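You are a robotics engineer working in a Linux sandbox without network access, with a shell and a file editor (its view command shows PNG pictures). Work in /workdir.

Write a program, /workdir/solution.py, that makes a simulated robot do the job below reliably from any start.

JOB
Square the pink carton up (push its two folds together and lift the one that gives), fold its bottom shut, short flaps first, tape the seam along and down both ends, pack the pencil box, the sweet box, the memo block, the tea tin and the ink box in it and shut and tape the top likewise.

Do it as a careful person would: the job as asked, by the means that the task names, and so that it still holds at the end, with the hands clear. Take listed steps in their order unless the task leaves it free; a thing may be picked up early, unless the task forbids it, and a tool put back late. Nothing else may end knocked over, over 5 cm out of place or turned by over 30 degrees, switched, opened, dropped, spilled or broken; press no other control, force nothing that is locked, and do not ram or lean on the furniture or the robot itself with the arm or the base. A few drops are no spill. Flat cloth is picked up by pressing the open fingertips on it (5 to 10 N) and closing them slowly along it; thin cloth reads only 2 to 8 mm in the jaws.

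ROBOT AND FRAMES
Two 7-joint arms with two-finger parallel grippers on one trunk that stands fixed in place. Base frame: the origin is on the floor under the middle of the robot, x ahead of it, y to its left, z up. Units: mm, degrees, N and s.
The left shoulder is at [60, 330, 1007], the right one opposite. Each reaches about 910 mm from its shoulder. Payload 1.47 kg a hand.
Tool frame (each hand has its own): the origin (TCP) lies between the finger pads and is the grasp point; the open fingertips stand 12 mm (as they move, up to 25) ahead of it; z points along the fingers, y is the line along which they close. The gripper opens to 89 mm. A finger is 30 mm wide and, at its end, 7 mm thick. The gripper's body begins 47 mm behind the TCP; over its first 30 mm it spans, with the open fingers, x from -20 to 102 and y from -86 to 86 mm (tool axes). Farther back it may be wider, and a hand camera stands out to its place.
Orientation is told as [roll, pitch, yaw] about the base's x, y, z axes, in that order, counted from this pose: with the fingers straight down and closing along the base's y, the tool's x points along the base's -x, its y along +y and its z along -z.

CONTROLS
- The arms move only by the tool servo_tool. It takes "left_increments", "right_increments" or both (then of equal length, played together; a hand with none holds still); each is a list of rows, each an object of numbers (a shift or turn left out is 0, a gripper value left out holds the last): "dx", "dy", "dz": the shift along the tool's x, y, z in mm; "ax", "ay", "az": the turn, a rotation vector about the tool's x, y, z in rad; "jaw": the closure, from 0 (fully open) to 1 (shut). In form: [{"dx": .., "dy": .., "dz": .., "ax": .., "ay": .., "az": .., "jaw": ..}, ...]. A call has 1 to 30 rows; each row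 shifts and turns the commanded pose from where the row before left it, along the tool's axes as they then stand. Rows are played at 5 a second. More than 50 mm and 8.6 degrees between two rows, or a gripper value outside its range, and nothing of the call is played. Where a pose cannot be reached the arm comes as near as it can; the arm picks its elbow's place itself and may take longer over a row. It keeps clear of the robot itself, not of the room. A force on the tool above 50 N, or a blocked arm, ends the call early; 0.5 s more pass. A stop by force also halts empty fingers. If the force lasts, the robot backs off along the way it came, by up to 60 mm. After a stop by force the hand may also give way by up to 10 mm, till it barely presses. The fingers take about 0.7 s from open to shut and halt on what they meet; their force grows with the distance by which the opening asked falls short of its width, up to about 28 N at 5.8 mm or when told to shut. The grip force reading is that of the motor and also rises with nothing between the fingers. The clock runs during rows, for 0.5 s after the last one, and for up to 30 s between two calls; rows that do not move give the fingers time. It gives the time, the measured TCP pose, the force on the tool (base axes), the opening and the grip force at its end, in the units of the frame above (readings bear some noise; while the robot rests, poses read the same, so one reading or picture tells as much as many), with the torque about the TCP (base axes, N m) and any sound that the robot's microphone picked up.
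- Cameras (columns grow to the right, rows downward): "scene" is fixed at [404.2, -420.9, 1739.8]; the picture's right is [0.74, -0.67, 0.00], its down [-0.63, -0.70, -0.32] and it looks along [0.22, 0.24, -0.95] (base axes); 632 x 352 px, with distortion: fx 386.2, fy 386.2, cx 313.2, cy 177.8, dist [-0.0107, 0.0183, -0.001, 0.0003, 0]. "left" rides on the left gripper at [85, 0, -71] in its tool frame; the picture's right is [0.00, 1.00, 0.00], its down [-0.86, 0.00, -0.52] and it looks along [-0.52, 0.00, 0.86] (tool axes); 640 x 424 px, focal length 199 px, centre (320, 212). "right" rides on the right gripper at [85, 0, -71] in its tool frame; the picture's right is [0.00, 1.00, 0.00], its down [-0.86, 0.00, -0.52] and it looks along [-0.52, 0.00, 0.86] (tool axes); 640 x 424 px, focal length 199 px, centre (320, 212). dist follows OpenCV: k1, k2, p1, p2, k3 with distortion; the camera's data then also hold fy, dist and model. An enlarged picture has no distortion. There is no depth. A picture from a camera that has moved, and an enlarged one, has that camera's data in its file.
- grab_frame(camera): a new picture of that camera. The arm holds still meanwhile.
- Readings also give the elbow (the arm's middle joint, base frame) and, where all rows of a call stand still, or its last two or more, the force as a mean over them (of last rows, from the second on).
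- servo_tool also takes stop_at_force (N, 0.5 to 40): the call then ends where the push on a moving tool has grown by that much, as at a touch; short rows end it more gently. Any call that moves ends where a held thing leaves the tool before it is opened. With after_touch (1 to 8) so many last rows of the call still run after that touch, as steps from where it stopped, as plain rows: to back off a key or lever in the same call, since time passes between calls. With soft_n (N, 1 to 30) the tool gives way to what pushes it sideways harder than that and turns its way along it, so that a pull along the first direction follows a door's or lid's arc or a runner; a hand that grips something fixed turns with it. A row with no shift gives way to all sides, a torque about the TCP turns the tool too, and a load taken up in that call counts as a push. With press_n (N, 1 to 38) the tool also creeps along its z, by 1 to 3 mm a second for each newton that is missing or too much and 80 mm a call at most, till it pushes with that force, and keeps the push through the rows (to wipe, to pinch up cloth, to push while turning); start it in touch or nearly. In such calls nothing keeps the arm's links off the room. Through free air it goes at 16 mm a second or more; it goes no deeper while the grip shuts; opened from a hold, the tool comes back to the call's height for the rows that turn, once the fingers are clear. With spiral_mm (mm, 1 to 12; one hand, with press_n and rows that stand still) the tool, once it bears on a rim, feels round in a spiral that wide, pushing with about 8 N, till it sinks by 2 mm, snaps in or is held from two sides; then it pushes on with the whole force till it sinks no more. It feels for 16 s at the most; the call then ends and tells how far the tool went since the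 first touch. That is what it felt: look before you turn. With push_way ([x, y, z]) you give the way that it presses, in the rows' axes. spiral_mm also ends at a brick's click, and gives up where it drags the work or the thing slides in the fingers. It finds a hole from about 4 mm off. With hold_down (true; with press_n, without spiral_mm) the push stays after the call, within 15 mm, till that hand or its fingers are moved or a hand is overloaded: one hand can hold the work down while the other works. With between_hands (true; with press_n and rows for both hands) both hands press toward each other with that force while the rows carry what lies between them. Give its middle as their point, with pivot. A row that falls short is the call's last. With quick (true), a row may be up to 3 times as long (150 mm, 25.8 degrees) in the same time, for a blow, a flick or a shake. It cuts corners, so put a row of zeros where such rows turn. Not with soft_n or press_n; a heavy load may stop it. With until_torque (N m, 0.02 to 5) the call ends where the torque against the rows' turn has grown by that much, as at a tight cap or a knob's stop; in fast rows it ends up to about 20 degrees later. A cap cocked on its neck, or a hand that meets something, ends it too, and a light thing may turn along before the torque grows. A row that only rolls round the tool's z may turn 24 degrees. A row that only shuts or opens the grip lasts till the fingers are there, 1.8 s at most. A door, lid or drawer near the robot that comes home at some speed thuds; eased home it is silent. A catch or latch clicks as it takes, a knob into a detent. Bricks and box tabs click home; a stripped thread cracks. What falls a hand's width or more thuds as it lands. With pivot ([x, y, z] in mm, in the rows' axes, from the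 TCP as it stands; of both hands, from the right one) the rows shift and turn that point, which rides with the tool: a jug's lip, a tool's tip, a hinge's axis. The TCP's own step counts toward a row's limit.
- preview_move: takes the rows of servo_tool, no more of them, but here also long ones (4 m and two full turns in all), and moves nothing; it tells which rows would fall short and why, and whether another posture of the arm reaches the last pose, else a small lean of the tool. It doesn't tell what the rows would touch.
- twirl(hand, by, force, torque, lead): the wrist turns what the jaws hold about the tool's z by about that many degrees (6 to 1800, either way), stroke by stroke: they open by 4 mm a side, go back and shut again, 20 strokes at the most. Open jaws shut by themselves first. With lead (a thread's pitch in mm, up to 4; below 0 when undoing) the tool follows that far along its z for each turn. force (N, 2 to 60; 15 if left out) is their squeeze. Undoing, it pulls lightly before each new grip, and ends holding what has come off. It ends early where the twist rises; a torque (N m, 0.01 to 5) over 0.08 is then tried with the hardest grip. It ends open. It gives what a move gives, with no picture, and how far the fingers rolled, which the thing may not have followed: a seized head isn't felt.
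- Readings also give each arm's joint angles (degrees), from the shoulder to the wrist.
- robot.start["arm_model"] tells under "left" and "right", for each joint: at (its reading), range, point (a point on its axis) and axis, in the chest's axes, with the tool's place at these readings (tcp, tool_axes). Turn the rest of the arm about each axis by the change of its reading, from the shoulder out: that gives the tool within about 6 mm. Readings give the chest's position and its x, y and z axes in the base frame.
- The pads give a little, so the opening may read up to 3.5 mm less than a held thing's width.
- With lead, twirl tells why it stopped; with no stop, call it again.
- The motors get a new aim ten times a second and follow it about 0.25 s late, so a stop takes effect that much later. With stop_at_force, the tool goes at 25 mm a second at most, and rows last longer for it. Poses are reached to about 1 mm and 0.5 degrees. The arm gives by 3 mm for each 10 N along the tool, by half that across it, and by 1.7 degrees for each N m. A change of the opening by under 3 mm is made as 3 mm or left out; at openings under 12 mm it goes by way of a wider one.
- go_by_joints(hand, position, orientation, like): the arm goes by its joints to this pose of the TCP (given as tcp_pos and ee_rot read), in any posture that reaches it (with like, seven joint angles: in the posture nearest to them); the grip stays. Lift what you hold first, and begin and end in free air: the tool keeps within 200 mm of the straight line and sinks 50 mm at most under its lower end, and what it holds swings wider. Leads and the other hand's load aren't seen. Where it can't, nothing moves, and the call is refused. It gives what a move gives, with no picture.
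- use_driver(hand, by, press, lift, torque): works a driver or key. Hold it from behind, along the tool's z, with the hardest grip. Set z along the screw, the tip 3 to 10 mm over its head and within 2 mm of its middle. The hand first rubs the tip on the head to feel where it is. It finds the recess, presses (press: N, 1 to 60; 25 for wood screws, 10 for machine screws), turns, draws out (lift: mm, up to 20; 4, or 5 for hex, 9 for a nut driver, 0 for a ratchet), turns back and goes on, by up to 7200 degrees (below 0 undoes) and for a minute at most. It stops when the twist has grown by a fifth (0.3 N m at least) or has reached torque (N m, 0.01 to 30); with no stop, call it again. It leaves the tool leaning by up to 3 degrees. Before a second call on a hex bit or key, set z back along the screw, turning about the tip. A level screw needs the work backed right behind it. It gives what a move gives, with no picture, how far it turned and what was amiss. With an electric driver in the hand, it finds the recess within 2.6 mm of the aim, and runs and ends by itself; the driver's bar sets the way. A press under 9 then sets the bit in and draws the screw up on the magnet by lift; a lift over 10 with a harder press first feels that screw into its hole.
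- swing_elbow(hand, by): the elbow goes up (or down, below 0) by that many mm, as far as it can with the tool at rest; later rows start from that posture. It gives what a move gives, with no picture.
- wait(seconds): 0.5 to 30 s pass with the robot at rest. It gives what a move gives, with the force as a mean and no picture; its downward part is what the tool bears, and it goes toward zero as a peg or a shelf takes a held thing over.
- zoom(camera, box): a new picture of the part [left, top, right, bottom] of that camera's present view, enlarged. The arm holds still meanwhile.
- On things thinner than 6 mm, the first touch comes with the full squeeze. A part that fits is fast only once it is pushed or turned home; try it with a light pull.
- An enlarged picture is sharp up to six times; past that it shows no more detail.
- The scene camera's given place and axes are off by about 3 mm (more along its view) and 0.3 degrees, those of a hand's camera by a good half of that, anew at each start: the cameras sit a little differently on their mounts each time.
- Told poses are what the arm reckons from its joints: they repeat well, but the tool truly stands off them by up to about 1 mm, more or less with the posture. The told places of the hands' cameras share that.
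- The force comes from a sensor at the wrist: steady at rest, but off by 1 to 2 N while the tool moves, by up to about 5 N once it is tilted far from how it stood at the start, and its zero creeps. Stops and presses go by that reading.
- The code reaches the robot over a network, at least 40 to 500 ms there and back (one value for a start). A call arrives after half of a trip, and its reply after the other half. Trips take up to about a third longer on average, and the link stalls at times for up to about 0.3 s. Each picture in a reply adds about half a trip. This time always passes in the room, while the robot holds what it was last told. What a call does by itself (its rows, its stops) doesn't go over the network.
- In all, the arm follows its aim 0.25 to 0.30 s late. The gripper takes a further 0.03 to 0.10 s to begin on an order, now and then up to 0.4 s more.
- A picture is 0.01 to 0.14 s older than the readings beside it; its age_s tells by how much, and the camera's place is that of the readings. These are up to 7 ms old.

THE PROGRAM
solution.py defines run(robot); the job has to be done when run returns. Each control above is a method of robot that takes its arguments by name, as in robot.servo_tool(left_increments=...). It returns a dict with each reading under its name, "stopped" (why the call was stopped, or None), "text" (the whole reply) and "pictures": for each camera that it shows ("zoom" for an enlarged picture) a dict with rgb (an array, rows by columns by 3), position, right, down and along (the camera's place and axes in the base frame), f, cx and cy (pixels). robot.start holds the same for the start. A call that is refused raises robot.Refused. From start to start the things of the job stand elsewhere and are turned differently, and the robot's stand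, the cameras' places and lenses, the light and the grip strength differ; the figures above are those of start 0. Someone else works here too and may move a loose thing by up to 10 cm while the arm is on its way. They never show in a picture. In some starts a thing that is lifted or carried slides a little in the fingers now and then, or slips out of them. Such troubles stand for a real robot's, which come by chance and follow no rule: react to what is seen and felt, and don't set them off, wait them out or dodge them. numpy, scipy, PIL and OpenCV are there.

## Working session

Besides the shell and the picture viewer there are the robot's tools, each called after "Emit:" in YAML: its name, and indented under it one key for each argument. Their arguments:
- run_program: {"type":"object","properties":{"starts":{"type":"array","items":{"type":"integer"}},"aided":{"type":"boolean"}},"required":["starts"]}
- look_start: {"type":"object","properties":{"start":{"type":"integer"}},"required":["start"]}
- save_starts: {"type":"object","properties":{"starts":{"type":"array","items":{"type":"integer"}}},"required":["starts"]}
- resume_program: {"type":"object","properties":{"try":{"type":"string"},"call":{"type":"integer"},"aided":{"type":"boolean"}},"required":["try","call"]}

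Start 0 reads:
t: 0.0
left_tcp_pos: [452.4, 97.7, 1021.9]
left_ee_rot: [0.0, 0.1, 0.0]
left_wrist_force: [0.0, 0.0, 0.0]
left_torque: [0.0, 0.0, 0.0]
left_grip_width: 88.7
left_finger_force: 0.1
left_joint angles: [27.6, -4.2, 2.9, 112.6, 0.2, 71.7, -149.6]
left_elbow: [85.9, 313.0, 1303.1]
right_tcp_pos: [438.9, -237.1, 985.9]
right_ee_rot: [0.0, 0.0, 0.0]
right_wrist_force: [0.0, 0.0, 0.0]
right_torque: [0.0, 0.0, 0.0]
right_grip_width: 88.7
right_finger_force: 0.0
right_joint angles: [85.7, -36.7, -59.4, 128.3, -32.2, 75.0, -138.6]
right_elbow: [94.0, -486.9, 1258.1]
chest position: [0.1, 0.0, 1006.9]
chest axes: [[1.0, 0.0, 0.0], [0.0, 1.0, 0.0], [0.0, 0.0, 1.0]]
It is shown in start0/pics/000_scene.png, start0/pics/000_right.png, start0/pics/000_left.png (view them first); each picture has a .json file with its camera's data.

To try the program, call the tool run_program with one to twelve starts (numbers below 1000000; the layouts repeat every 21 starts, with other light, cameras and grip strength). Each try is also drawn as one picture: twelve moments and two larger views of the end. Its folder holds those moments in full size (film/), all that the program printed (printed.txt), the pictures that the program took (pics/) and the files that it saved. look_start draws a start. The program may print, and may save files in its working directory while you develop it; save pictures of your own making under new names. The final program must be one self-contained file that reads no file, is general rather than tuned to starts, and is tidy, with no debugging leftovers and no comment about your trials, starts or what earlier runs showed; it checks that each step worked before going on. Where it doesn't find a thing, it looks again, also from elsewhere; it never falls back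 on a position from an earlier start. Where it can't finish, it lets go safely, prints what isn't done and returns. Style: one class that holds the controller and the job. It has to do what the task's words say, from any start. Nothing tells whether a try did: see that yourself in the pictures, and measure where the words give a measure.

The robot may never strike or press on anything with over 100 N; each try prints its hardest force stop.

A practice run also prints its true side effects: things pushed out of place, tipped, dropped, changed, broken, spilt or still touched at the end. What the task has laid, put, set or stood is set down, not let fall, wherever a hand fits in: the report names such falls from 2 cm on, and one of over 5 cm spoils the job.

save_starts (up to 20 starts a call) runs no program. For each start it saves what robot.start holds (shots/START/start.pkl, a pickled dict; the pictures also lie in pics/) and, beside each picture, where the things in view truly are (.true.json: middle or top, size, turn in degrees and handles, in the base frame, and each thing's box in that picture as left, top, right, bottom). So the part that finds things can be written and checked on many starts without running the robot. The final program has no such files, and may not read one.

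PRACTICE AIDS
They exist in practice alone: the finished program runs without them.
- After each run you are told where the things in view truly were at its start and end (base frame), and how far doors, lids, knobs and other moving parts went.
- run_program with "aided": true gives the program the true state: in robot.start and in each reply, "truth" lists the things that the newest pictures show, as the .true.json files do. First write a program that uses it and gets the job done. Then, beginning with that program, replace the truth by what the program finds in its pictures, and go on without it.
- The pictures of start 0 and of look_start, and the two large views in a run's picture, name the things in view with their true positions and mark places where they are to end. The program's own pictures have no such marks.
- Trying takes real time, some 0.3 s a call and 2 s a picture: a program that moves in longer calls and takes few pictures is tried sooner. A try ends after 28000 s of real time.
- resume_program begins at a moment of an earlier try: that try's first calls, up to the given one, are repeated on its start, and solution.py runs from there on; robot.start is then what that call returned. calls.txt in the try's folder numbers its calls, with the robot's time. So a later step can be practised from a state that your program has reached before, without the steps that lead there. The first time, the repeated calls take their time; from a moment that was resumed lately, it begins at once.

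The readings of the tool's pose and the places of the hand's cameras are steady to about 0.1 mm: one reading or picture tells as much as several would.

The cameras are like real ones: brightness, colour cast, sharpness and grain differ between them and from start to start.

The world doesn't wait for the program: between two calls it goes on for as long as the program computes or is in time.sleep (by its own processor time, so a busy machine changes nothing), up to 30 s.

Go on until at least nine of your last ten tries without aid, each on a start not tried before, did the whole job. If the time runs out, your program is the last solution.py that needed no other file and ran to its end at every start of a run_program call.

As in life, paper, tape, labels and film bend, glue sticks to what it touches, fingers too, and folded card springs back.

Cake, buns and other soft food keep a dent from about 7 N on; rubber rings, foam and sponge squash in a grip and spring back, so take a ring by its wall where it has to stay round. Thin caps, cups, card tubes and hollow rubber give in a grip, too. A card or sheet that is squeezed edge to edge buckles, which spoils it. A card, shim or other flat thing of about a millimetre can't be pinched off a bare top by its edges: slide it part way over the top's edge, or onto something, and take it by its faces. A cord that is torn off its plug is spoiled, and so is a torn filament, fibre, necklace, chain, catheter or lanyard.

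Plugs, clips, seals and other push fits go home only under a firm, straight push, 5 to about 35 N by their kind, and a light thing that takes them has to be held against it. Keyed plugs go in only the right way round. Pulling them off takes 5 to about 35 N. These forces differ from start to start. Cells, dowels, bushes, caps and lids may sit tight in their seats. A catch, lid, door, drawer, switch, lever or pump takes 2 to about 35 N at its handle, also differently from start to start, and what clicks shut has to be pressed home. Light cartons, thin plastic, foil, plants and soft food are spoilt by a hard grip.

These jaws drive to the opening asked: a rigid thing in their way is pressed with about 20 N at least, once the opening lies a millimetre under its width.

```bash
cd /workdir; ls -laR . | head -50; cat start0/pics/*.json; nproc; free -g; python3 -V
```

```text
.:
total 16
drwxr-xr-x  4 agent agent 4096 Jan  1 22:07 .
drwxr-xr-x 22 root  root  4096 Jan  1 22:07 ..
drwxr-xr-x  2 agent agent 4096 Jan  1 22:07 pics
drwxr-xr-x  3 agent agent 4096 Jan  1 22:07 start0

./pics:
total 8
drwxr-xr-x 2 agent agent 4096 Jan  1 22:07 .
drwxr-xr-x 4 agent agent 4096 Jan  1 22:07 ..

./start0:
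total 12
drwxr-xr-x 3 agent agent 4096 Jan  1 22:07 .
drwxr-xr-x 4 agent agent 4096 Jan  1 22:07 ..
drwxr-xr-x 2 agent agent 4096 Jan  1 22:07 pics

./start0/pics:
total 1156
drwxr-xr-x 2 agent agent   4096 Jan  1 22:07 .
drwxr-xr-x 3 agent agent   4096 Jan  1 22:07 ..
-rw-r--r-- 1 agent agent    194 Jan  1  1970 000_left.json
-rw-r--r-- 1 agent agent 409940 Jan  1  1970 000_left.png
-rw-r--r-- 1 agent agent    195 Jan  1  1970 000_right.json
-rw-r--r-- 1 agent agent 420200 Jan  1  1970 000_right.png
-rw-r--r-- 1 agent agent    274 Jan  1  1970 000_scene.json
-rw-r--r-- 1 agent agent 323662 Jan  1  1970 000_scene.png
{"position": [368.2, 96.9, 1092.5], "right": [0.0018, 1.0, -0.0008], "down": [0.8567, -0.0011, 0.5158], "along": [0.5158, -0.0016, -0.8567], "f": 199.3, "cx": 320.0, "cy": 212.0, "age_s": 0.046}{"position": [354.1, -238.2, 1056.8], "right": [0.002, 1.0, -0.0009], "down": [0.8564, -0.0012, 0.5164], "along": [0.5164, -0.0018, -0.8564], "f": 199.3, "cx": 320.0, "cy": 212.0, "age_s": 0.033}{"position": [404.2, -420.9, 1739.8], "right": [0.7429, -0.6694, 0.0], "down": [-0.6333, -0.7028, -0.324], "along": [0.2169, 0.2407, -0.9461], "f": 386.2, "cx": 313.2, "cy": 177.8, "fy": 386.2, "dist": [-0.0107, 0.0183, -0.001, 0.0003, 0], "model": "radial", "age_s": 0.019}2
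               total        used        free      shared  buff/cache   available
Mem:               3           0           3           0           0           3
Swap:              0           0           0
Python 3.13.15
```

View /workdir/start0/pics/000_scene.png

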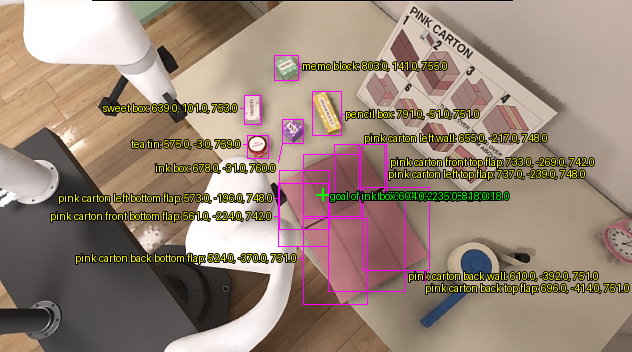

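View /workdir/start0/pics/000_right.png

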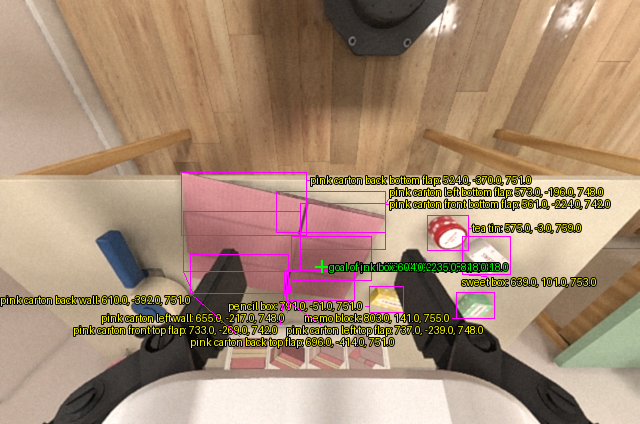

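View /workdir/start0/pics/000_left.png

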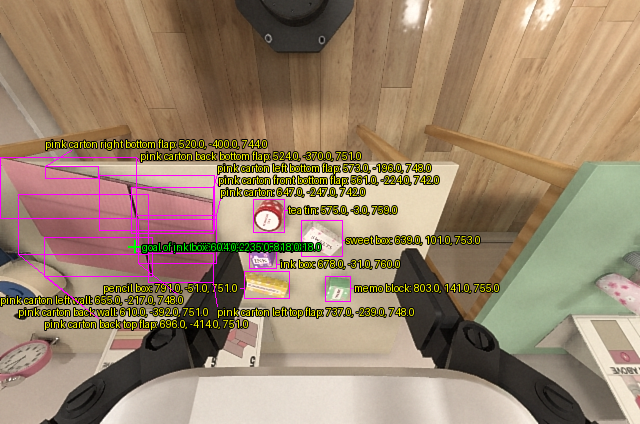

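Emit:
save_starts:
  starts: [0,1,2,3,4,5,6,7,8,9,10,11,12,13,14,15,16,17,18,19]

```text
shots/0: start.pkl, pics/000_scene.true.json, pics/000_right.true.json, pics/000_left.true.json
shots/1: start.pkl, pics/000_scene.true.json, pics/000_right.true.json, pics/000_left.true.json
shots/2: start.pkl, pics/000_scene.true.json, pics/000_right.true.json, pics/000_left.true.json
shots/3: start.pkl, pics/000_scene.true.json, pics/000_right.true.json, pics/000_left.true.json
shots/4: start.pkl, pics/000_scene.true.json, pics/000_right.true.json, pics/000_left.true.json
shots/5: start.pkl, pics/000_scene.true.json, pics/000_right.true.json, pics/000_left.true.json
shots/6: start.pkl, pics/000_scene.true.json, pics/000_right.true.json, pics/000_left.true.json
shots/7: start.pkl, pics/000_scene.true.json, pics/000_right.true.json, pics/000_left.true.json
shots/8: start.pkl, pics/000_scene.true.json, pics/000_right.true.json, pics/000_left.true.json
shots/9: start.pkl, pics/000_scene.true.json, pics/000_right.true.json, pics/000_left.true.json
shots/10: start.pkl, pics/000_scene.true.json, pics/000_right.true.json, pics/000_left.true.json
shots/11: start.pkl, pics/000_scene.true.json, pics/000_right.true.json, pics/000_left.true.json
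shots/12: start.pkl, pics/000_scene.true.json, pics/000_right.true.json, pics/000_left.true.json
shots/13: start.pkl, pics/000_scene.true.json, pics/000_right.true.json, pics/000_left.true.json
shots/14: start.pkl, pics/000_scene.true.json, pics/000_right.true.json, pics/000_left.true.json
shots/15: start.pkl, pics/000_scene.true.json, pics/000_right.true.json, pics/000_left.true.json
shots/16: start.pkl, pics/000_scene.true.json, pics/000_right.true.json, pics/000_left.true.json
shots/17: start.pkl, pics/000_scene.true.json, pics/000_right.true.json, pics/000_left.true.json
shots/18: start.pkl, pics/000_scene.true.json, pics/000_right.true.json, pics/000_left.true.json
shots/19: start.pkl, pics/000_scene.true.json, pics/000_right.true.json, pics/000_left.true.json
```

```bash
cd /workdir; ls -R shots/0; python3 -c "
import json
for c in ['scene','right','left']:
    d=json.load(open(f'shots/0/pics/000_{c}.true.json'))
    print(c)
    for x in (d if isinstance(d,list) else d.items()): print(x)
"; python3 -c "
import pickle
d=pickle.load(open('shots/0/start.pkl','rb'))
for k,v in d.items():
    if k!='pictures': print(k,':',v)
print({k:(v if k!='rgb' else v.shape) for k,v in d['pictures']['scene'].items()})
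"
```

```text
shots/0:
pics
start.pkl

shots/0/pics:
000_left.json
000_left.png
000_left.true.json
000_right.json
000_right.png
000_right.true.json
000_scene.json
000_scene.png
000_scene.true.json
scene
('time_s', 0.0)
('things', [{'name': 'pink carton', 'centre': [647.0, -247.0, 742.0], 'size': [210.0, 101.0, 4.0], 'yaw': -104.0, 'tilt': 0, 'foot_top_z': [740.0, 743.0]}, {'name': 'pencil box', 'centre': [791.0, -51.0, 751.0], 'size': [125.0, 40.0, 22.0], 'yaw': -111.0, 'tilt': 0, 'foot_top_z': [740.0, 762.0], 'box': [312, 91, 341, 135]}, {'name': 'pink carton inside', 'top': [604.0, -235.0, 818.0], 'size': [198.0, 138.0], 'yaw': -104.0}, {'name': 'sweet box', 'centre': [639.0, 101.0, 753.0], 'size': [78.0, 42.0, 26.0], 'yaw': 53.0, 'tilt': 0, 'foot_top_z': [740.0, 766.0], 'box': [244, 95, 261, 124]}, {'name': 'memo block', 'centre': [803.0, 141.0, 755.0], 'size': [52.0, 52.0, 30.0], 'yaw': -12.0, 'tilt': 0, 'foot_top_z': [740.0, 770.0], 'box': [274, 55, 298, 80]}, {'name': 'tea tin', 'centre': [575.0, -3.0, 759.0], 'size': [54.0, 54.0, 38.0], 'yaw': 157.0, 'tilt': 0, 'foot_top_z': [740.0, 778.0], 'box': [247, 135, 268, 158]}, {'name': 'ink box', 'centre': [678.0, -31.0, 760.0], 'size': [42.0, 42.0, 40.0], 'yaw': 94.0, 'tilt': 0, 'foot_top_z': [740.0, 780.0], 'box': [282, 119, 303, 143]}, {'name': 'pink carton front bottom flap', 'centre': [561.0, -224.0, 742.0], 'handles': [[541.0, -184.0, 742.0]], 'moves': 'turns', 'axis': [0.25, 0.97, 0.0], 'pivot': [598.0, -234.0, 742.0], 'now': 0.0, 'shut_open': [90.0, 0.0], 'box': [278, 183, 328, 246]}, {'name': 'pink carton left bottom flap', 'centre': [573.0, -196.0, 748.0], 'handles': [[538.0, -212.0, 749.0]], 'moves': 'turns', 'axis': [-0.25, -0.97, 0.03], 'pivot': [610.0, -206.0, 748.0], 'now': 0.0, 'shut_open': [90.0, 0.0],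 'box': [279, 170, 329, 229]}, {'name': 'pink carton back bottom flap', 'centre': [524.0, -370.0, 751.0], 'handles': [[487.0, -395.0, 751.0]], 'moves': 'turns', 'axis': [-0.25, -0.97, 0.0], 'pivot': [561.0, -379.0, 751.0], 'now': 0.0, 'shut_open': [90.0, 0.0], 'box': [303, 218, 367, 304]}, {'name': 'pink carton right bottom flap', 'centre': [520.0, -400.0, 744.0], 'handles': [[497.0, -369.0, 744.0]], 'moves': 'turns', 'axis': [0.25, 0.97, -0.03], 'pivot': [557.0, -409.0, 744.0], 'now': -0.0, 'shut_open': [90.0, 0.0]}, {'name': 'pink carton left wall', 'centre': [655.0, -217.0, 748.0], 'moves': 'turns', 'axis': [-0.97, 0.25, 0.0], 'pivot': [636.0, -290.0, 749.0], 'now': 2.0, 'shut_open': [90.0, 0.0], 'box': [303, 154, 360, 216]}, {'name': 'pink carton back wall', 'centre': [610.0, -392.0, 751.0], 'moves': 'turns', 'axis': [-0.97, 0.25, 0.0], 'pivot': [584.0, -493.0, 749.0], 'now': 178.0, 'shut_open': [90.0, 0.0], 'box': [328, 199, 404, 291]}, {'name': 'pink carton left top flap', 'centre': [737.0, -239.0, 748.0], 'handles': [[766.0, -246.0, 748.0]], 'moves': 'turns', 'axis': [0.25, 0.97, -0.03], 'pivot': [700.0, -229.0, 748.0], 'now': 0.0, 'shut_open': [90.0, 0.0], 'box': [334, 144, 384, 199]}, {'name': 'pink carton front top flap', 'centre': [733.0, -269.0, 742.0], 'handles': [[762.0, -276.0, 742.0]], 'moves': 'turns', 'axis': [-0.25, -0.97, 0.0], 'pivot': [697.0, -259.0, 742.0], 'now': 0.0, 'shut_open': [90.0, 0.0], 'box': [358, 144, 386, 200]}, {'name': 'pink carton back top flap', 'centre': [696.0, -414.0, 751.0], 'handles': [[725.0, -421.0, 751.0]], 'moves': 'turns', 'axis': [0.25, 0.97, 0.0], 'pivot': [659.0, -404.0, 751.0], 'now': 0.0, 'shut_open': [90.0, 0.0], 'box': [362, 187, 429, 270]}])
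right
('time_s', 0.0)
('things', [{'name': 'pink carton', 'centre': [647.0, -247.0, 742.0], 'size': [210.0, 101.0, 4.0], 'yaw': -104.0, 'tilt': 0, 'foot_top_z': [740.0, 743.0]}, {'name': 'pencil box', 'centre': [791.0, -51.0, 751.0], 'size': [125.0, 40.0, 22.0], 'yaw': -111.0, 'tilt': 0, 'foot_top_z': [740.0, 762.0], 'box': [369, 286, 403, 312]}, {'name': 'pink carton inside', 'top': [604.0, -235.0, 818.0], 'size': [198.0, 138.0], 'yaw': -104.0}, {'name': 'sweet box', 'centre': [639.0, 101.0, 753.0], 'size': [78.0, 42.0, 26.0], 'yaw': 53.0, 'tilt': 0, 'foot_top_z': [740.0, 766.0], 'box': [462, 236, 510, 274]}, {'name': 'memo block', 'centre': [803.0, 141.0, 755.0], 'size': [52.0, 52.0, 30.0], 'yaw': -12.0, 'tilt': 0, 'foot_top_z': [740.0, 770.0], 'box': [456, 292, 494, 318]}, {'name': 'tea tin', 'centre': [575.0, -3.0, 759.0], 'size': [54.0, 54.0, 38.0], 'yaw': 157.0, 'tilt': 0, 'foot_top_z': [740.0, 778.0], 'box': [427, 215, 468, 250]}, {'name': 'ink box', 'centre': [678.0, -31.0, 760.0], 'size': [42.0, 42.0, 40.0], 'yaw': 94.0, 'tilt': 0, 'foot_top_z': [740.0, 780.0]}, {'name': 'pink carton front bottom flap', 'centre': [561.0, -224.0, 742.0], 'handles': [[541.0, -184.0, 742.0]], 'moves': 'turns', 'axis': [0.25, 0.97, 0.0], 'pivot': [598.0, -234.0, 742.0], 'now': 0.0, 'shut_open': [90.0, 0.0], 'box': [276, 191, 385, 232]}, {'name': 'pink carton left bottom flap', 'centre': [573.0, -196.0, 748.0], 'handles': [[538.0, -212.0, 749.0]], 'moves': 'turns', 'axis': [-0.25, -0.97, 0.03], 'pivot': [610.0, -206.0, 748.0], 'now': 0.0, 'shut_open': [90.0, 0.0], 'box': [300, 203, 385, 249]}, {'name': 'pink carton back bottom flap', 'centre': [524.0, -370.0, 751.0], 'handles': [[487.0, -395.0, 751.0]], 'moves': 'turns', 'axis': [-0.25, -0.97, 0.0], 'pivot': [561.0, -379.0, 751.0], 'now':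 0.0, 'shut_open': [90.0, 0.0], 'box': [181, 172, 306, 235]}, {'name': 'pink carton right bottom flap', 'centre': [520.0, -400.0, 744.0], 'handles': [[497.0, -369.0, 744.0]], 'moves': 'turns', 'axis': [0.25, 0.97, -0.03], 'pivot': [557.0, -409.0, 744.0], 'now': -0.0, 'shut_open': [90.0, 0.0]}, {'name': 'pink carton left wall', 'centre': [655.0, -217.0, 748.0], 'moves': 'turns', 'axis': [-0.97, 0.25, 0.0], 'pivot': [636.0, -290.0, 749.0], 'now': 2.0, 'shut_open': [90.0, 0.0], 'box': [291, 236, 371, 280]}, {'name': 'pink carton back wall', 'centre': [610.0, -392.0, 751.0], 'moves': 'turns', 'axis': [-0.97, 0.25, 0.0], 'pivot': [584.0, -493.0, 749.0], 'now': 178.0, 'shut_open': [90.0, 0.0], 'box': [183, 211, 300, 271]}, {'name': 'pink carton left top flap', 'centre': [737.0, -239.0, 748.0], 'handles': [[766.0, -246.0, 748.0]], 'moves': 'turns', 'axis': [0.25, 0.97, -0.03], 'pivot': [700.0, -229.0, 748.0], 'now': 0.0, 'shut_open': [90.0, 0.0], 'box': [286, 270, 354, 300]}, {'name': 'pink carton front top flap', 'centre': [733.0, -269.0, 742.0], 'handles': [[762.0, -276.0, 742.0]], 'moves': 'turns', 'axis': [-0.25, -0.97, 0.0], 'pivot': [697.0, -259.0, 742.0], 'now': 0.0, 'shut_open': [90.0, 0.0], 'box': [284, 271, 291, 290]}, {'name': 'pink carton back top flap', 'centre': [696.0, -414.0, 751.0], 'handles': [[725.0, -421.0, 751.0]], 'moves': 'turns', 'axis': [0.25, 0.97, 0.0], 'pivot': [659.0, -404.0, 751.0], 'now': 0.0, 'shut_open': [90.0, 0.0], 'box': [190, 254, 288, 293]}])
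left
('time_s', 0.0)
('things', [{'name': 'pink carton', 'centre': [647.0, -247.0, 742.0], 'size': [210.0, 101.0, 4.0], 'yaw': -104.0, 'tilt': 0, 'foot_top_z': [740.0, 743.0], 'box': [136, 215, 216, 251]}, {'name': 'pencil box', 'centre': [791.0, -51.0, 751.0], 'size': [125.0, 40.0, 22.0], 'yaw': -111.0, 'tilt': 0, 'foot_top_z': [740.0, 762.0], 'box': [244, 271, 289, 298]}, {'name': 'pink carton inside', 'top': [604.0, -235.0, 818.0], 'size': [198.0, 138.0], 'yaw': -104.0}, {'name': 'sweet box', 'centre': [639.0, 101.0, 753.0], 'size': [78.0, 42.0, 26.0], 'yaw': 53.0, 'tilt': 0, 'foot_top_z': [740.0, 766.0], 'box': [301, 220, 342, 256]}, {'name': 'memo block', 'centre': [803.0, 141.0, 755.0], 'size': [52.0, 52.0, 30.0], 'yaw': -12.0, 'tilt': 0, 'foot_top_z': [740.0, 770.0], 'box': [325, 276, 350, 301]}, {'name': 'tea tin', 'centre': [575.0, -3.0, 759.0], 'size': [54.0, 54.0, 38.0], 'yaw': 157.0, 'tilt': 0, 'foot_top_z': [740.0, 778.0], 'box': [253, 199, 284, 232]}, {'name': 'ink box', 'centre': [678.0, -31.0, 760.0], 'size': [42.0, 42.0, 40.0], 'yaw': 94.0, 'tilt': 0, 'foot_top_z': [740.0, 780.0], 'box': [249, 241, 276, 268]}, {'name': 'pink carton front bottom flap', 'centre': [561.0, -224.0, 742.0], 'handles': [[541.0, -184.0, 742.0]], 'moves': 'turns', 'axis': [0.25, 0.97, 0.0], 'pivot': [598.0, -234.0, 742.0], 'now': 0.0, 'shut_open': [90.0, 0.0], 'box': [99, 175, 214, 230]}, {'name': 'pink carton left bottom flap', 'centre': [573.0, -196.0, 748.0], 'handles': [[538.0, -212.0, 749.0]], 'moves': 'turns', 'axis': [-0.25, -0.97, 0.03], 'pivot': [610.0, -206.0, 748.0], 'now': 0.0, 'shut_open': [90.0, 0.0], 'box': [131, 187, 213, 233]}, {'name': 'pink carton back bottom flap', 'centre': [524.0, -370.0, 751.0], 'handles': [[487.0, -395.0, 751.0]], 'moves': 'turns', 'axis':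 [-0.25, -0.97, 0.0], 'pivot': [561.0, -379.0, 751.0], 'now': 0.0, 'shut_open': [90.0, 0.0], 'box': [0, 157, 136, 218]}, {'name': 'pink carton right bottom flap', 'centre': [520.0, -400.0, 744.0], 'handles': [[497.0, -369.0, 744.0]], 'moves': 'turns', 'axis': [0.25, 0.97, -0.03], 'pivot': [557.0, -409.0, 744.0], 'now': -0.0, 'shut_open': [90.0, 0.0], 'box': [45, 166, 98, 178]}, {'name': 'pink carton left wall', 'centre': [655.0, -217.0, 748.0], 'moves': 'turns', 'axis': [-0.97, 0.25, 0.0], 'pivot': [636.0, -290.0, 749.0], 'now': 2.0, 'shut_open': [90.0, 0.0], 'box': [138, 219, 216, 263]}, {'name': 'pink carton back wall', 'centre': [610.0, -392.0, 751.0], 'moves': 'turns', 'axis': [-0.97, 0.25, 0.0], 'pivot': [584.0, -493.0, 749.0], 'now': 178.0, 'shut_open': [90.0, 0.0], 'box': [18, 194, 148, 254]}, {'name': 'pink carton left top flap', 'centre': [737.0, -239.0, 748.0], 'handles': [[766.0, -246.0, 748.0]], 'moves': 'turns', 'axis': [0.25, 0.97, -0.03], 'pivot': [700.0, -229.0, 748.0], 'now': 0.0, 'shut_open': [90.0, 0.0], 'box': [148, 253, 213, 282]}, {'name': 'pink carton front top flap', 'centre': [733.0, -269.0, 742.0], 'handles': [[762.0, -276.0, 742.0]], 'moves': 'turns', 'axis': [-0.25, -0.97, 0.0], 'pivot': [697.0, -259.0, 742.0], 'now': 0.0, 'shut_open': [90.0, 0.0]}, {'name': 'pink carton back top flap', 'centre': [696.0, -414.0, 751.0], 'handles': [[725.0, -421.0, 751.0]], 'moves': 'turns', 'axis': [0.25, 0.97, 0.0], 'pivot': [659.0, -404.0, 751.0], 'now': 0.0, 'shut_open': [90.0, 0.0], 'box': [44, 237, 152, 276]}])
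stopped : None
text : t: 0.0
left_tcp_pos: [452.4, 97.7, 1021.9]
left_ee_rot: [0.0, 0.1, 0.0]
left_wrist_force: [0.0, 0.0, 0.0]
left_torque: [0.0, 0.0, 0.0]
left_grip_width: 88.7
left_finger_force: 0.1
left_joint angles: [27.6, -4.2, 2.9, 112.6, 0.2, 71.7, -149.6]
left_elbow: [85.9, 313.0, 1303.1]
right_tcp_pos: [438.9, -237.1, 985.9]
right_ee_rot: [0.0, 0.0, 0.0]
right_wrist_force: [0.0, 0.0, 0.0]
right_torque: [0.0, 0.0, 0.0]
right_grip_width: 88.7
right_finger_force: 0.0
right_joint angles: [85.7, -36.7, -59.4, 128.3, -32.2, 75.0, -138.6]
right_elbow: [94.0, -486.9, 1258.1]
chest position: [0.1, 0.0, 1006.9]
chest axes: [[1.0, 0.0, 0.0], [0.0, 1.0, 0.0], [0.0, 0.0, 1.0]]
t : 0.0
left_tcp_pos : [452.4, 97.7, 1021.9]
left_ee_rot : [0.0, 0.1, 0.0]
left_wrist_force : [0.0, 0.0, 0.0]
left_torque : [0.0, 0.0, 0.0]
left_grip_width : 88.7
left_finger_force : 0.1
left_joint angles : [27.6, -4.2, 2.9, 112.6, 0.2, 71.7, -149.6]
left_elbow : [85.9, 313.0, 1303.1]
right_tcp_pos : [438.9, -237.1, 985.9]
right_ee_rot : [0.0, 0.0, 0.0]
right_wrist_force : [0.0, 0.0, 0.0]
right_torque : [0.0, 0.0, 0.0]
right_grip_width : 88.7
right_finger_force : 0.0
right_joint angles : [85.7, -36.7, -59.4, 128.3, -32.2, 75.0, -138.6]
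right_elbow : [94.0, -486.9, 1258.1]
chest position : [0.1, 0.0, 1006.9]
chest axes : [[1.0, 0.0, 0.0], [0.0, 1.0, 0.0], [0.0, 0.0, 1.0]]
arm_model : {'left': {'at': [27.59, -4.25, 2.94, 112.58, 0.22, 71.73, -149.57], 'range': [[-175.0, 175.0], [-116.0, 118.0], [-175.0, 175.0], [-3.0, 181.0], [-175.0, 175.0], [-95.0, 178.0], [-175.0, 175.0]], 'point': [[60.0, 330.0, 0.0], [60.0, 330.0, 0.0], [40.8, 340.1, 292.2], [85.9, 313.4, 296.1], [387.0, 136.0, 261.9], [387.0, 136.0, 261.9], [452.4, 97.6, 164.8]], 'axis': [[0.0, 0.0, -1.0], [0.4632, 0.8863, 0.0], [0.0657, -0.0343, -0.9973], [0.508, 0.8614, 0.0038], [-0.8183, 0.4811, 0.3146], [0.5069, 0.862, 0.0001], [0.0009, -0.0007, 1.0]], 'slides': [False, False, False, False, False, False, False], 'tcp': [452.3, 97.7, 15.0], 'tool_axes': [[-1.0, 0.0004, 0.0009], [0.0004, 1.0, 0.0007], [-0.0009, 0.0007, -1.0]]}, 'right': {'at': [85.74, -36.7, -59.37, 128.34, -32.16, 75.01, -138.55], 'range': [[-175.0, 175.0], [-116.0, 118.0], [-175.0, 175.0], [-3.0, 181.0], [-175.0, 175.0], [-95.0, 178.0], [-175.0, 175.0]], 'point': [[60.0, -330.0, 0.0], [60.0, -330.0, 0.0], [47.0, -504.6, 234.9], [93.6, -486.6, 250.9], [381.8, -287.5, 225.7], [381.8, -287.5, 225.7], [438.8, -237.2, 128.8]], 'axis': [[0.0, 0.0, 1.0], [-0.9972, 0.0743, 0.0], [-0.0444, -0.596, 0.8017], [-0.4568, 0.7258, 0.5143], [0.7245, 0.639, -0.2585], [-0.6615, 0.7499, 0.0], [0.0001, 0.0002, -1.0]], 'slides': [False, False, False, False, False, False, False], 'tcp': [438.8, -237.1, -21.0], 'tool_axes': [[-1.0, 0.0006, -0.0001], [0.0006, 1.0, 0.0002], [0.0001, 0.0002, -1.0]]}}
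{'position': array([ 404.2, -420.9, 1739.8]), 'right': array([ 0.7429, -0.6694,  0.    ]), 'down': array([-0.6333, -0.7028, -0.324 ]), 'along': array([ 0.2169,  0.2407, -0.9461]), 'f': 386.2, 'cx': 313.2, 'cy': 177.8, 'fy': 386.2, 'dist': array([-0.0107,  0.0183, -0.001 ,  0.0003,  0.    ]), 'model': 'radial', 'age_s': 0.019, 'rgb': (352, 632, 3)}
```

```bash
cd /workdir; python3 -c "
import pickle,numpy as np,cv2
ims=[pickle.load(open(f'shots/{i}/start.pkl','rb'))['pictures']['scene']['rgb'] for i in range(20)]
print([i.shape for i in ims])
ims=[cv2.resize(i,(632,352)) for i in ims]
for k in range(2):
    g=np.vstack([np.hstack(ims[k*9+r*3:k*9+r*3+3]) for r in range(3)])
    cv2.imwrite(f'g{k}.png',g[...,::-1])
"
python3 -c "
import json,pickle
for i in range(20):
    T={}
    for c in ['scene','right','left']:
        for t in json.load(open(f'shots/{i}/pics/000_{c}.true.json'))['things']: T[t['name']]=t
    d=pickle.load(open(f'shots/{i}/start.pkl','rb'))
    print(i,d['left_tcp_pos'],d['right_tcp_pos'],d['chest position'],d['pictures']['scene']['position'])
    for n,t in T.items():
        if 'size' in t: print('   ',n,t.get('centre',t.get('top')),t['size'],t['yaw'])
"
```

```text
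[(352, 632, 3), (352, 632, 3), (352, 632, 3), (352, 632, 3), (352, 632, 3), (352, 632, 3), (352, 632, 3), (352, 632, 3), (352, 632, 3), (352, 632, 3), (352, 632, 3), (352, 632, 3), (352, 632, 3), (352, 632, 3), (352, 632, 3), (352, 632, 3), (352, 632, 3), (352, 632, 3), (352, 632, 3), (352, 632, 3)]
0 [452.4, 97.7, 1021.9] [438.9, -237.1, 985.9] [0.1, 0.0, 1006.9] [ 404.2 -420.9 1739.8]
    pink carton [647.0, -247.0, 742.0] [210.0, 101.0, 4.0] -104.0
    pencil box [791.0, -51.0, 751.0] [125.0, 40.0, 22.0] -111.0
    pink carton inside [604.0, -235.0, 818.0] [198.0, 138.0] -104.0
    sweet box [639.0, 101.0, 753.0] [78.0, 42.0, 26.0] 53.0
    memo block [803.0, 141.0, 755.0] [52.0, 52.0, 30.0] -12.0
    tea tin [575.0, -3.0, 759.0] [54.0, 54.0, 38.0] 157.0
    ink box [678.0, -31.0, 760.0] [42.0, 42.0, 40.0] 94.0
1 [390.5, 556.0, 1075.0] [410.9, -213.0, 1073.9] [-0.1, 0.2, 1007.0] [ 379.8 -165.5 1912.7]
    pink carton [715.0, -222.0, 742.0] [210.0, 101.0, 4.0] -104.0
    pencil box [791.0, 21.0, 751.0] [125.0, 40.0, 22.0] -71.0
    pink carton inside [671.0, -212.0, 818.0] [198.0, 138.0] -104.0
    sweet box [642.0, 127.0, 753.0] [78.0, 42.0, 26.0] 161.0
    memo block [680.0, -34.0, 755.0] [52.0, 52.0, 30.0] -134.0
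    tea tin [548.0, -8.0, 759.0] [54.0, 54.0, 38.0] 79.0
    ink box [731.0, 161.0, 760.0] [42.0, 42.0, 40.0] 53.0
2 [326.2, 629.2, 1072.7] [446.5, -122.4, 1027.4] [-0.1, -0.2, 1007.0] [ 302.1   45.7 2247.1]
    pink carton [630.0, -36.0, 742.0] [210.0, 101.0, 4.0] -84.0
    pencil box [842.0, 185.0, 751.0] [125.0, 40.0, 22.0] 14.0
    pink carton inside [586.0, -41.0, 818.0] [198.0, 138.0] -84.0
    sweet box [531.0, 186.0, 753.0] [78.0, 42.0, 26.0] 8.0
    memo block [824.0, 79.0, 755.0] [52.0, 52.0, 30.0] -78.0
    tea tin [704.0, 294.0, 759.0] [54.0, 54.0, 38.0] -9.0
    ink box [801.0, 277.0, 760.0] [42.0, 42.0, 40.0] -114.0
3 [414.3, 206.2, 1055.5] [426.9, -178.0, 1053.4] [0.2, -0.0, 1007.0] [ 554.7   22.6 1777.2]
    pencil box [878.0, 153.0, 751.0] [125.0, 40.0, 22.0] -119.0
    pink carton inside [672.0, -134.0, 818.0] [198.0, 138.0] -119.0
    sweet box [631.0, 204.0, 753.0] [78.0, 42.0, 26.0] -17.0
    memo block [663.0, 45.0, 755.0] [52.0, 52.0, 30.0] -126.0
    tea tin [729.0, 253.0, 759.0] [54.0, 54.0, 38.0] -3.0
    ink box [556.0, 25.0, 760.0] [42.0, 42.0, 40.0] 36.0
4 [505.5, 590.5, 1004.1] [484.0, -313.2, 1012.5] [-0.2, -0.2, 1007.0] [ 372.1  236.9 1904.5]
    pink carton [612.0, -244.0, 742.0] [210.0, 101.0, 4.0] -73.0
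    pencil box [815.0, 47.0, 751.0] [125.0, 40.0, 22.0] 132.0
    pink carton inside [569.0, -257.0, 818.0] [198.0, 138.0] -73.0
    sweet box [548.0, -63.0, 753.0] [78.0, 42.0, 26.0] 64.0
    memo block [565.0, 42.0, 755.0] [52.0, 52.0, 30.0] -56.0
    tea tin [656.0, -22.0, 759.0] [54.0, 54.0, 38.0] 12.0
    ink box [602.0, 139.0, 760.0] [42.0, 42.0, 40.0] 81.0
    tea strainer [700.0, 833.0, 765.0] [42.0, 42.0, 51.0] -90.0
5 [423.8, 185.6, 1055.3] [473.5, -234.8, 991.2] [0.1, 0.1, 1007.1] [ 408.3  -99.3 1802.5]
    pencil box [823.0, 70.0, 751.0] [125.0, 40.0, 22.0] -22.0
    pink carton inside [619.0, -125.0, 818.0] [198.0, 138.0] -98.0
    sweet box [894.0, 170.0, 753.0] [78.0, 42.0, 26.0] -131.0
    memo block [646.0, 22.0, 755.0] [52.0, 52.0, 30.0] -178.0
    tea tin [589.0, 110.0, 759.0] [54.0, 54.0, 38.0] 145.0
    ink box [687.0, 217.0, 760.0] [42.0, 42.0, 40.0] 55.0
    blue tape gun [677.0, -538.0, 769.0] [307.0, 125.0, 58.0] 11.0
6 [393.8, 551.2, 1052.0] [471.3, -350.6, 1038.3] [0.1, -0.1, 1007.0] [ 463.3  -47.2 1953.1]
    pink carton [676.0, -226.0, 742.0] [210.0, 101.0, 4.0] -106.0
    pencil box [896.0, -129.0, 751.0] [125.0, 40.0, 22.0] 66.0
    pink carton inside [633.0, -214.0, 818.0] [198.0, 138.0] -106.0
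    sweet box [794.0, 136.0, 753.0] [78.0, 42.0, 26.0] -129.0
    memo block [743.0, 25.0, 755.0] [52.0, 52.0, 30.0] -80.0
    tea tin [648.0, -30.0, 759.0] [54.0, 54.0, 38.0] -122.0
    ink box [650.0, 150.0, 760.0] [42.0, 42.0, 40.0] 82.0
7 [450.4, 667.9, 1039.7] [561.8, -297.3, 1016.7] [-0.0, -0.0, 1007.0] [ 271.   161.3 1925.1]
    pink carton [667.0, -148.0, 742.0] [210.0, 101.0, 4.0] -88.0
    pencil box [769.0, 140.0, 751.0] [125.0, 40.0, 22.0] -76.0
    pink carton inside [622.0, -149.0, 818.0] [198.0, 138.0] -88.0
    sweet box [584.0, 42.0, 753.0] [78.0, 42.0, 26.0] 152.0
    memo block [712.0, 270.0, 755.0] [52.0, 52.0, 30.0] -30.0
    tea tin [596.0, 161.0, 759.0] [54.0, 54.0, 38.0] -148.0
    ink box [684.0, 148.0, 760.0] [42.0, 42.0, 40.0] -116.0
    blue tape gun [668.0, -523.0, 769.0] [307.0, 125.0, 58.0] 2.0
8 [450.4, 106.9, 1052.7] [399.1, -236.3, 1081.9] [0.1, -0.1, 1007.0] [ 475.5 -376.7 1773.6]
    pink carton [629.0, -256.0, 742.0] [210.0, 101.0, 4.0] -63.0
    pencil box [807.0, 88.0, 751.0] [125.0, 40.0, 22.0] 47.0
    pink carton inside [589.0, -276.0, 818.0] [198.0, 138.0] -63.0
    sweet box [626.0, 5.0, 753.0] [78.0, 42.0, 26.0] -142.0
    memo block [532.0, -21.0, 755.0] [52.0, 52.0, 30.0] -100.0
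    tea tin [729.0, -36.0, 759.0] [54.0, 54.0, 38.0] -106.0
    ink box [641.0, 149.0, 760.0] [42.0, 42.0, 40.0] 107.0
9 [447.8, 117.8, 984.7] [409.3, -285.9, 1049.4] [0.0, 0.1, 1007.0] [ 477.1    2.  1801. ]
    pink carton [627.0, -196.0, 742.0] [210.0, 101.0, 4.0] -75.0
    pencil box [848.0, 58.0, 751.0] [125.0, 40.0, 22.0] -33.0
    pink carton inside [584.0, -207.0, 818.0] [198.0, 138.0] -75.0
    sweet box [638.0, 163.0, 753.0] [78.0, 42.0, 26.0] -138.0
    memo block [808.0, -51.0, 755.0] [52.0, 52.0, 30.0] -20.0
    tea tin [554.0, 32.0, 759.0] [54.0, 54.0, 38.0] -11.0
    ink box [630.0, 25.0, 760.0] [42.0, 42.0, 40.0] -75.0
10 [449.4, 668.7, 1007.4] [433.6, -160.9, 1066.1] [-0.1, -0.0, 1006.9] [ 298.5  421.2 2236.3]
    pencil box [593.0, 47.0, 751.0] [125.0, 40.0, 22.0] -17.0
    pink carton inside [597.0, -153.0, 818.0] [198.0, 138.0] -71.0
    sweet box [875.0, 203.0, 753.0] [78.0, 42.0, 26.0] -69.0
    memo block [630.0, 274.0, 755.0] [52.0, 52.0, 30.0] 1.0
    tea tin [746.0, 57.0, 759.0] [54.0, 54.0, 38.0] -67.0
    ink box [731.0, 189.0, 760.0] [42.0, 42.0, 40.0] -140.0
    tea strainer [700.0, 933.0, 765.0] [42.0, 42.0, 51.0] -90.0
11 [397.2, 546.8, 1081.4] [433.1, -239.6, 1015.4] [0.1, -0.1, 1007.0] [ 283.9  184.5 1905.6]
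    pink carton [687.0, -262.0, 742.0] [210.0, 101.0, 4.0] -117.0
    pencil box [854.0, -19.0, 751.0] [125.0, 40.0, 22.0] -82.0
    pink carton inside [648.0, -242.0, 818.0] [198.0, 138.0] -117.0
    sweet box [598.0, 160.0, 753.0] [78.0, 42.0, 26.0] -159.0
    memo block [813.0, 95.0, 755.0] [52.0, 52.0, 30.0] -98.0
    tea tin [563.0, 14.0, 759.0] [54.0, 54.0, 38.0] -83.0
    ink box [678.0, 15.0, 760.0] [42.0, 42.0, 40.0] -139.0
12 [418.0, 198.4, 1031.3] [498.4, -241.0, 975.9] [-0.1, 0.0, 1007.0] [ 478.7  132.7 1792.8]
    pink carton [631.0, -117.0, 742.0] [210.0, 101.0, 4.0] -85.0
    pencil box [862.0, -8.0, 751.0] [125.0, 40.0, 22.0] 156.0
    pink carton inside [587.0, -120.0, 818.0] [198.0, 138.0] -85.0
    sweet box [764.0, 194.0, 753.0] [78.0, 42.0, 26.0] 32.0
    memo block [673.0, 91.0, 755.0] [52.0, 52.0, 30.0] -102.0
    tea tin [565.0, 73.0, 759.0] [54.0, 54.0, 38.0] 63.0
    ink box [530.0, 203.0, 760.0] [42.0, 42.0, 40.0] -95.0
    blue tape gun [677.0, -471.0, 769.0] [307.0, 125.0, 58.0] 23.0
13 [442.0, 135.7, 1017.4] [421.6, -193.1, 1015.6] [-0.0, 0.1, 1006.8] [ 432.6    3.1 1786.7]
    pink carton [614.0, -99.0, 742.0] [210.0, 101.0, 4.0] -92.0
    pencil box [816.0, 11.0, 751.0] [125.0, 40.0, 22.0] 86.0
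    pink carton inside [570.0, -98.0, 818.0] [198.0, 138.0] -92.0
    sweet box [600.0, 65.0, 753.0] [78.0, 42.0, 26.0] 147.0
    memo block [704.0, 58.0, 755.0] [52.0, 52.0, 30.0] -66.0
    tea tin [613.0, 305.0, 759.0] [54.0, 54.0, 38.0] -143.0
    ink box [559.0, 164.0, 760.0] [42.0, 42.0, 40.0] -171.0
14 [419.0, 195.8, 1082.9] [409.4, -215.9, 1052.3] [-0.0, 0.0, 1006.9] [ 417.9  136.3 1791.1]
    pencil box [839.0, 114.0, 751.0] [125.0, 40.0, 22.0] 39.0
    pink carton inside [592.0, -96.0, 818.0] [198.0, 138.0] -87.0
    sweet box [580.0, 213.0, 753.0] [78.0, 42.0, 26.0] -30.0
    memo block [729.0, 139.0, 755.0] [52.0, 52.0, 30.0] 4.0
    tea tin [520.0, 51.0, 759.0] [54.0, 54.0, 38.0] 3.0
    ink box [841.0, -39.0, 760.0] [42.0, 42.0, 40.0] 172.0
15 [423.6, 497.9, 1081.8] [450.3, -456.5, 989.4] [-0.1, -0.0, 1007.0] [ 122.6  269.3 2263.2]
    pink carton [564.0, -296.0, 742.0] [210.0, 101.0, 4.0] -82.0
    pencil box [815.0, -149.0, 751.0] [125.0, 40.0, 22.0] 115.0
    pink carton inside [520.0, -302.0, 818.0] [198.0, 138.0] -82.0
    sweet box [716.0, -104.0, 753.0] [78.0, 42.0, 26.0] -70.0
    memo block [861.0, 7.0, 755.0] [52.0, 52.0, 30.0] 94.0
    tea tin [581.0, -112.0, 759.0] [54.0, 54.0, 38.0] 163.0
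    ink box [724.0, 21.0, 760.0] [42.0, 42.0, 40.0] 44.0
    blue tape gun [695.0, -671.0, 769.0] [307.0, 125.0, 58.0] 11.0
16 [451.9, 101.2, 973.4] [385.0, -257.6, 1072.7] [-0.0, -0.1, 1007.1] [ 425.2 -175.8 1793.7]
    pencil box [525.0, 28.0, 751.0] [125.0, 40.0, 22.0] -69.0
    pink carton inside [611.0, -209.0, 818.0] [198.0, 138.0] -98.0
    sweet box [615.0, 192.0, 753.0] [78.0, 42.0, 26.0] -103.0
    memo block [864.0, 60.0, 755.0] [52.0, 52.0, 30.0] -154.0
    tea tin [844.0, 156.0, 759.0] [54.0, 54.0, 38.0] -157.0
    ink box [762.0, 31.0, 760.0] [42.0, 42.0, 40.0] -179.0
17 [435.4, 157.0, 1044.0] [425.8, -181.7, 1040.6] [-0.0, 0.1, 1006.8] [ 500.9   68.1 1762.4]
    pencil box [747.0, 117.0, 751.0] [125.0, 40.0, 22.0] -172.0
    pink carton inside [610.0, -160.0, 818.0] [198.0, 138.0] -93.0
    sweet box [617.0, 95.0, 753.0] [78.0, 42.0, 26.0] 87.0
    memo block [735.0, 35.0, 755.0] [52.0, 52.0, 30.0] 48.0
    tea tin [539.0, -7.0, 759.0] [54.0, 54.0, 38.0] 4.0
    ink box [650.0, 185.0, 760.0] [42.0, 42.0, 40.0] 94.0
18 [396.5, 547.2, 1078.0] [459.4, -333.0, 992.3] [0.2, 0.0, 1006.8] [ 521.3 -687.  1726.8]
    pink carton [658.0, -244.0, 742.0] [210.0, 101.0, 4.0] -83.0
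    pencil box [782.0, 88.0, 751.0] [125.0, 40.0, 22.0] 102.0
    pink carton inside [614.0, -250.0, 818.0] [198.0, 138.0] -83.0
    sweet box [543.0, 123.0, 753.0] [78.0, 42.0, 26.0] -153.0
    memo block [705.0, -63.0, 755.0] [52.0, 52.0, 30.0] -16.0
    tea tin [666.0, 173.0, 759.0] [54.0, 54.0, 38.0] 174.0
    ink box [657.0, 21.0, 760.0] [42.0, 42.0, 40.0] -163.0
    blue tape gun [710.0, -586.0, 769.0] [307.0, 125.0, 58.0] 14.0
19 [448.7, 112.3, 981.9] [399.6, -235.0, 1081.5] [0.1, 0.0, 1007.0] [ 376.  -199.1 1787.3]
    pink carton [610.0, -232.0, 742.0] [210.0, 101.0, 4.0] -79.0
    pencil box [857.0, 121.0, 751.0] [125.0, 40.0, 22.0] 159.0
    pink carton inside [567.0, -241.0, 818.0] [198.0, 138.0] -79.0
    sweet box [535.0, -33.0, 753.0] [78.0, 42.0, 26.0] 104.0
    memo block [639.0, -33.0, 755.0] [52.0, 52.0, 30.0] 56.0
    tea tin [624.0, 86.0, 759.0] [54.0, 54.0, 38.0] 170.0
    ink box [781.0, -140.0, 760.0] [42.0, 42.0, 40.0] 38.0
```

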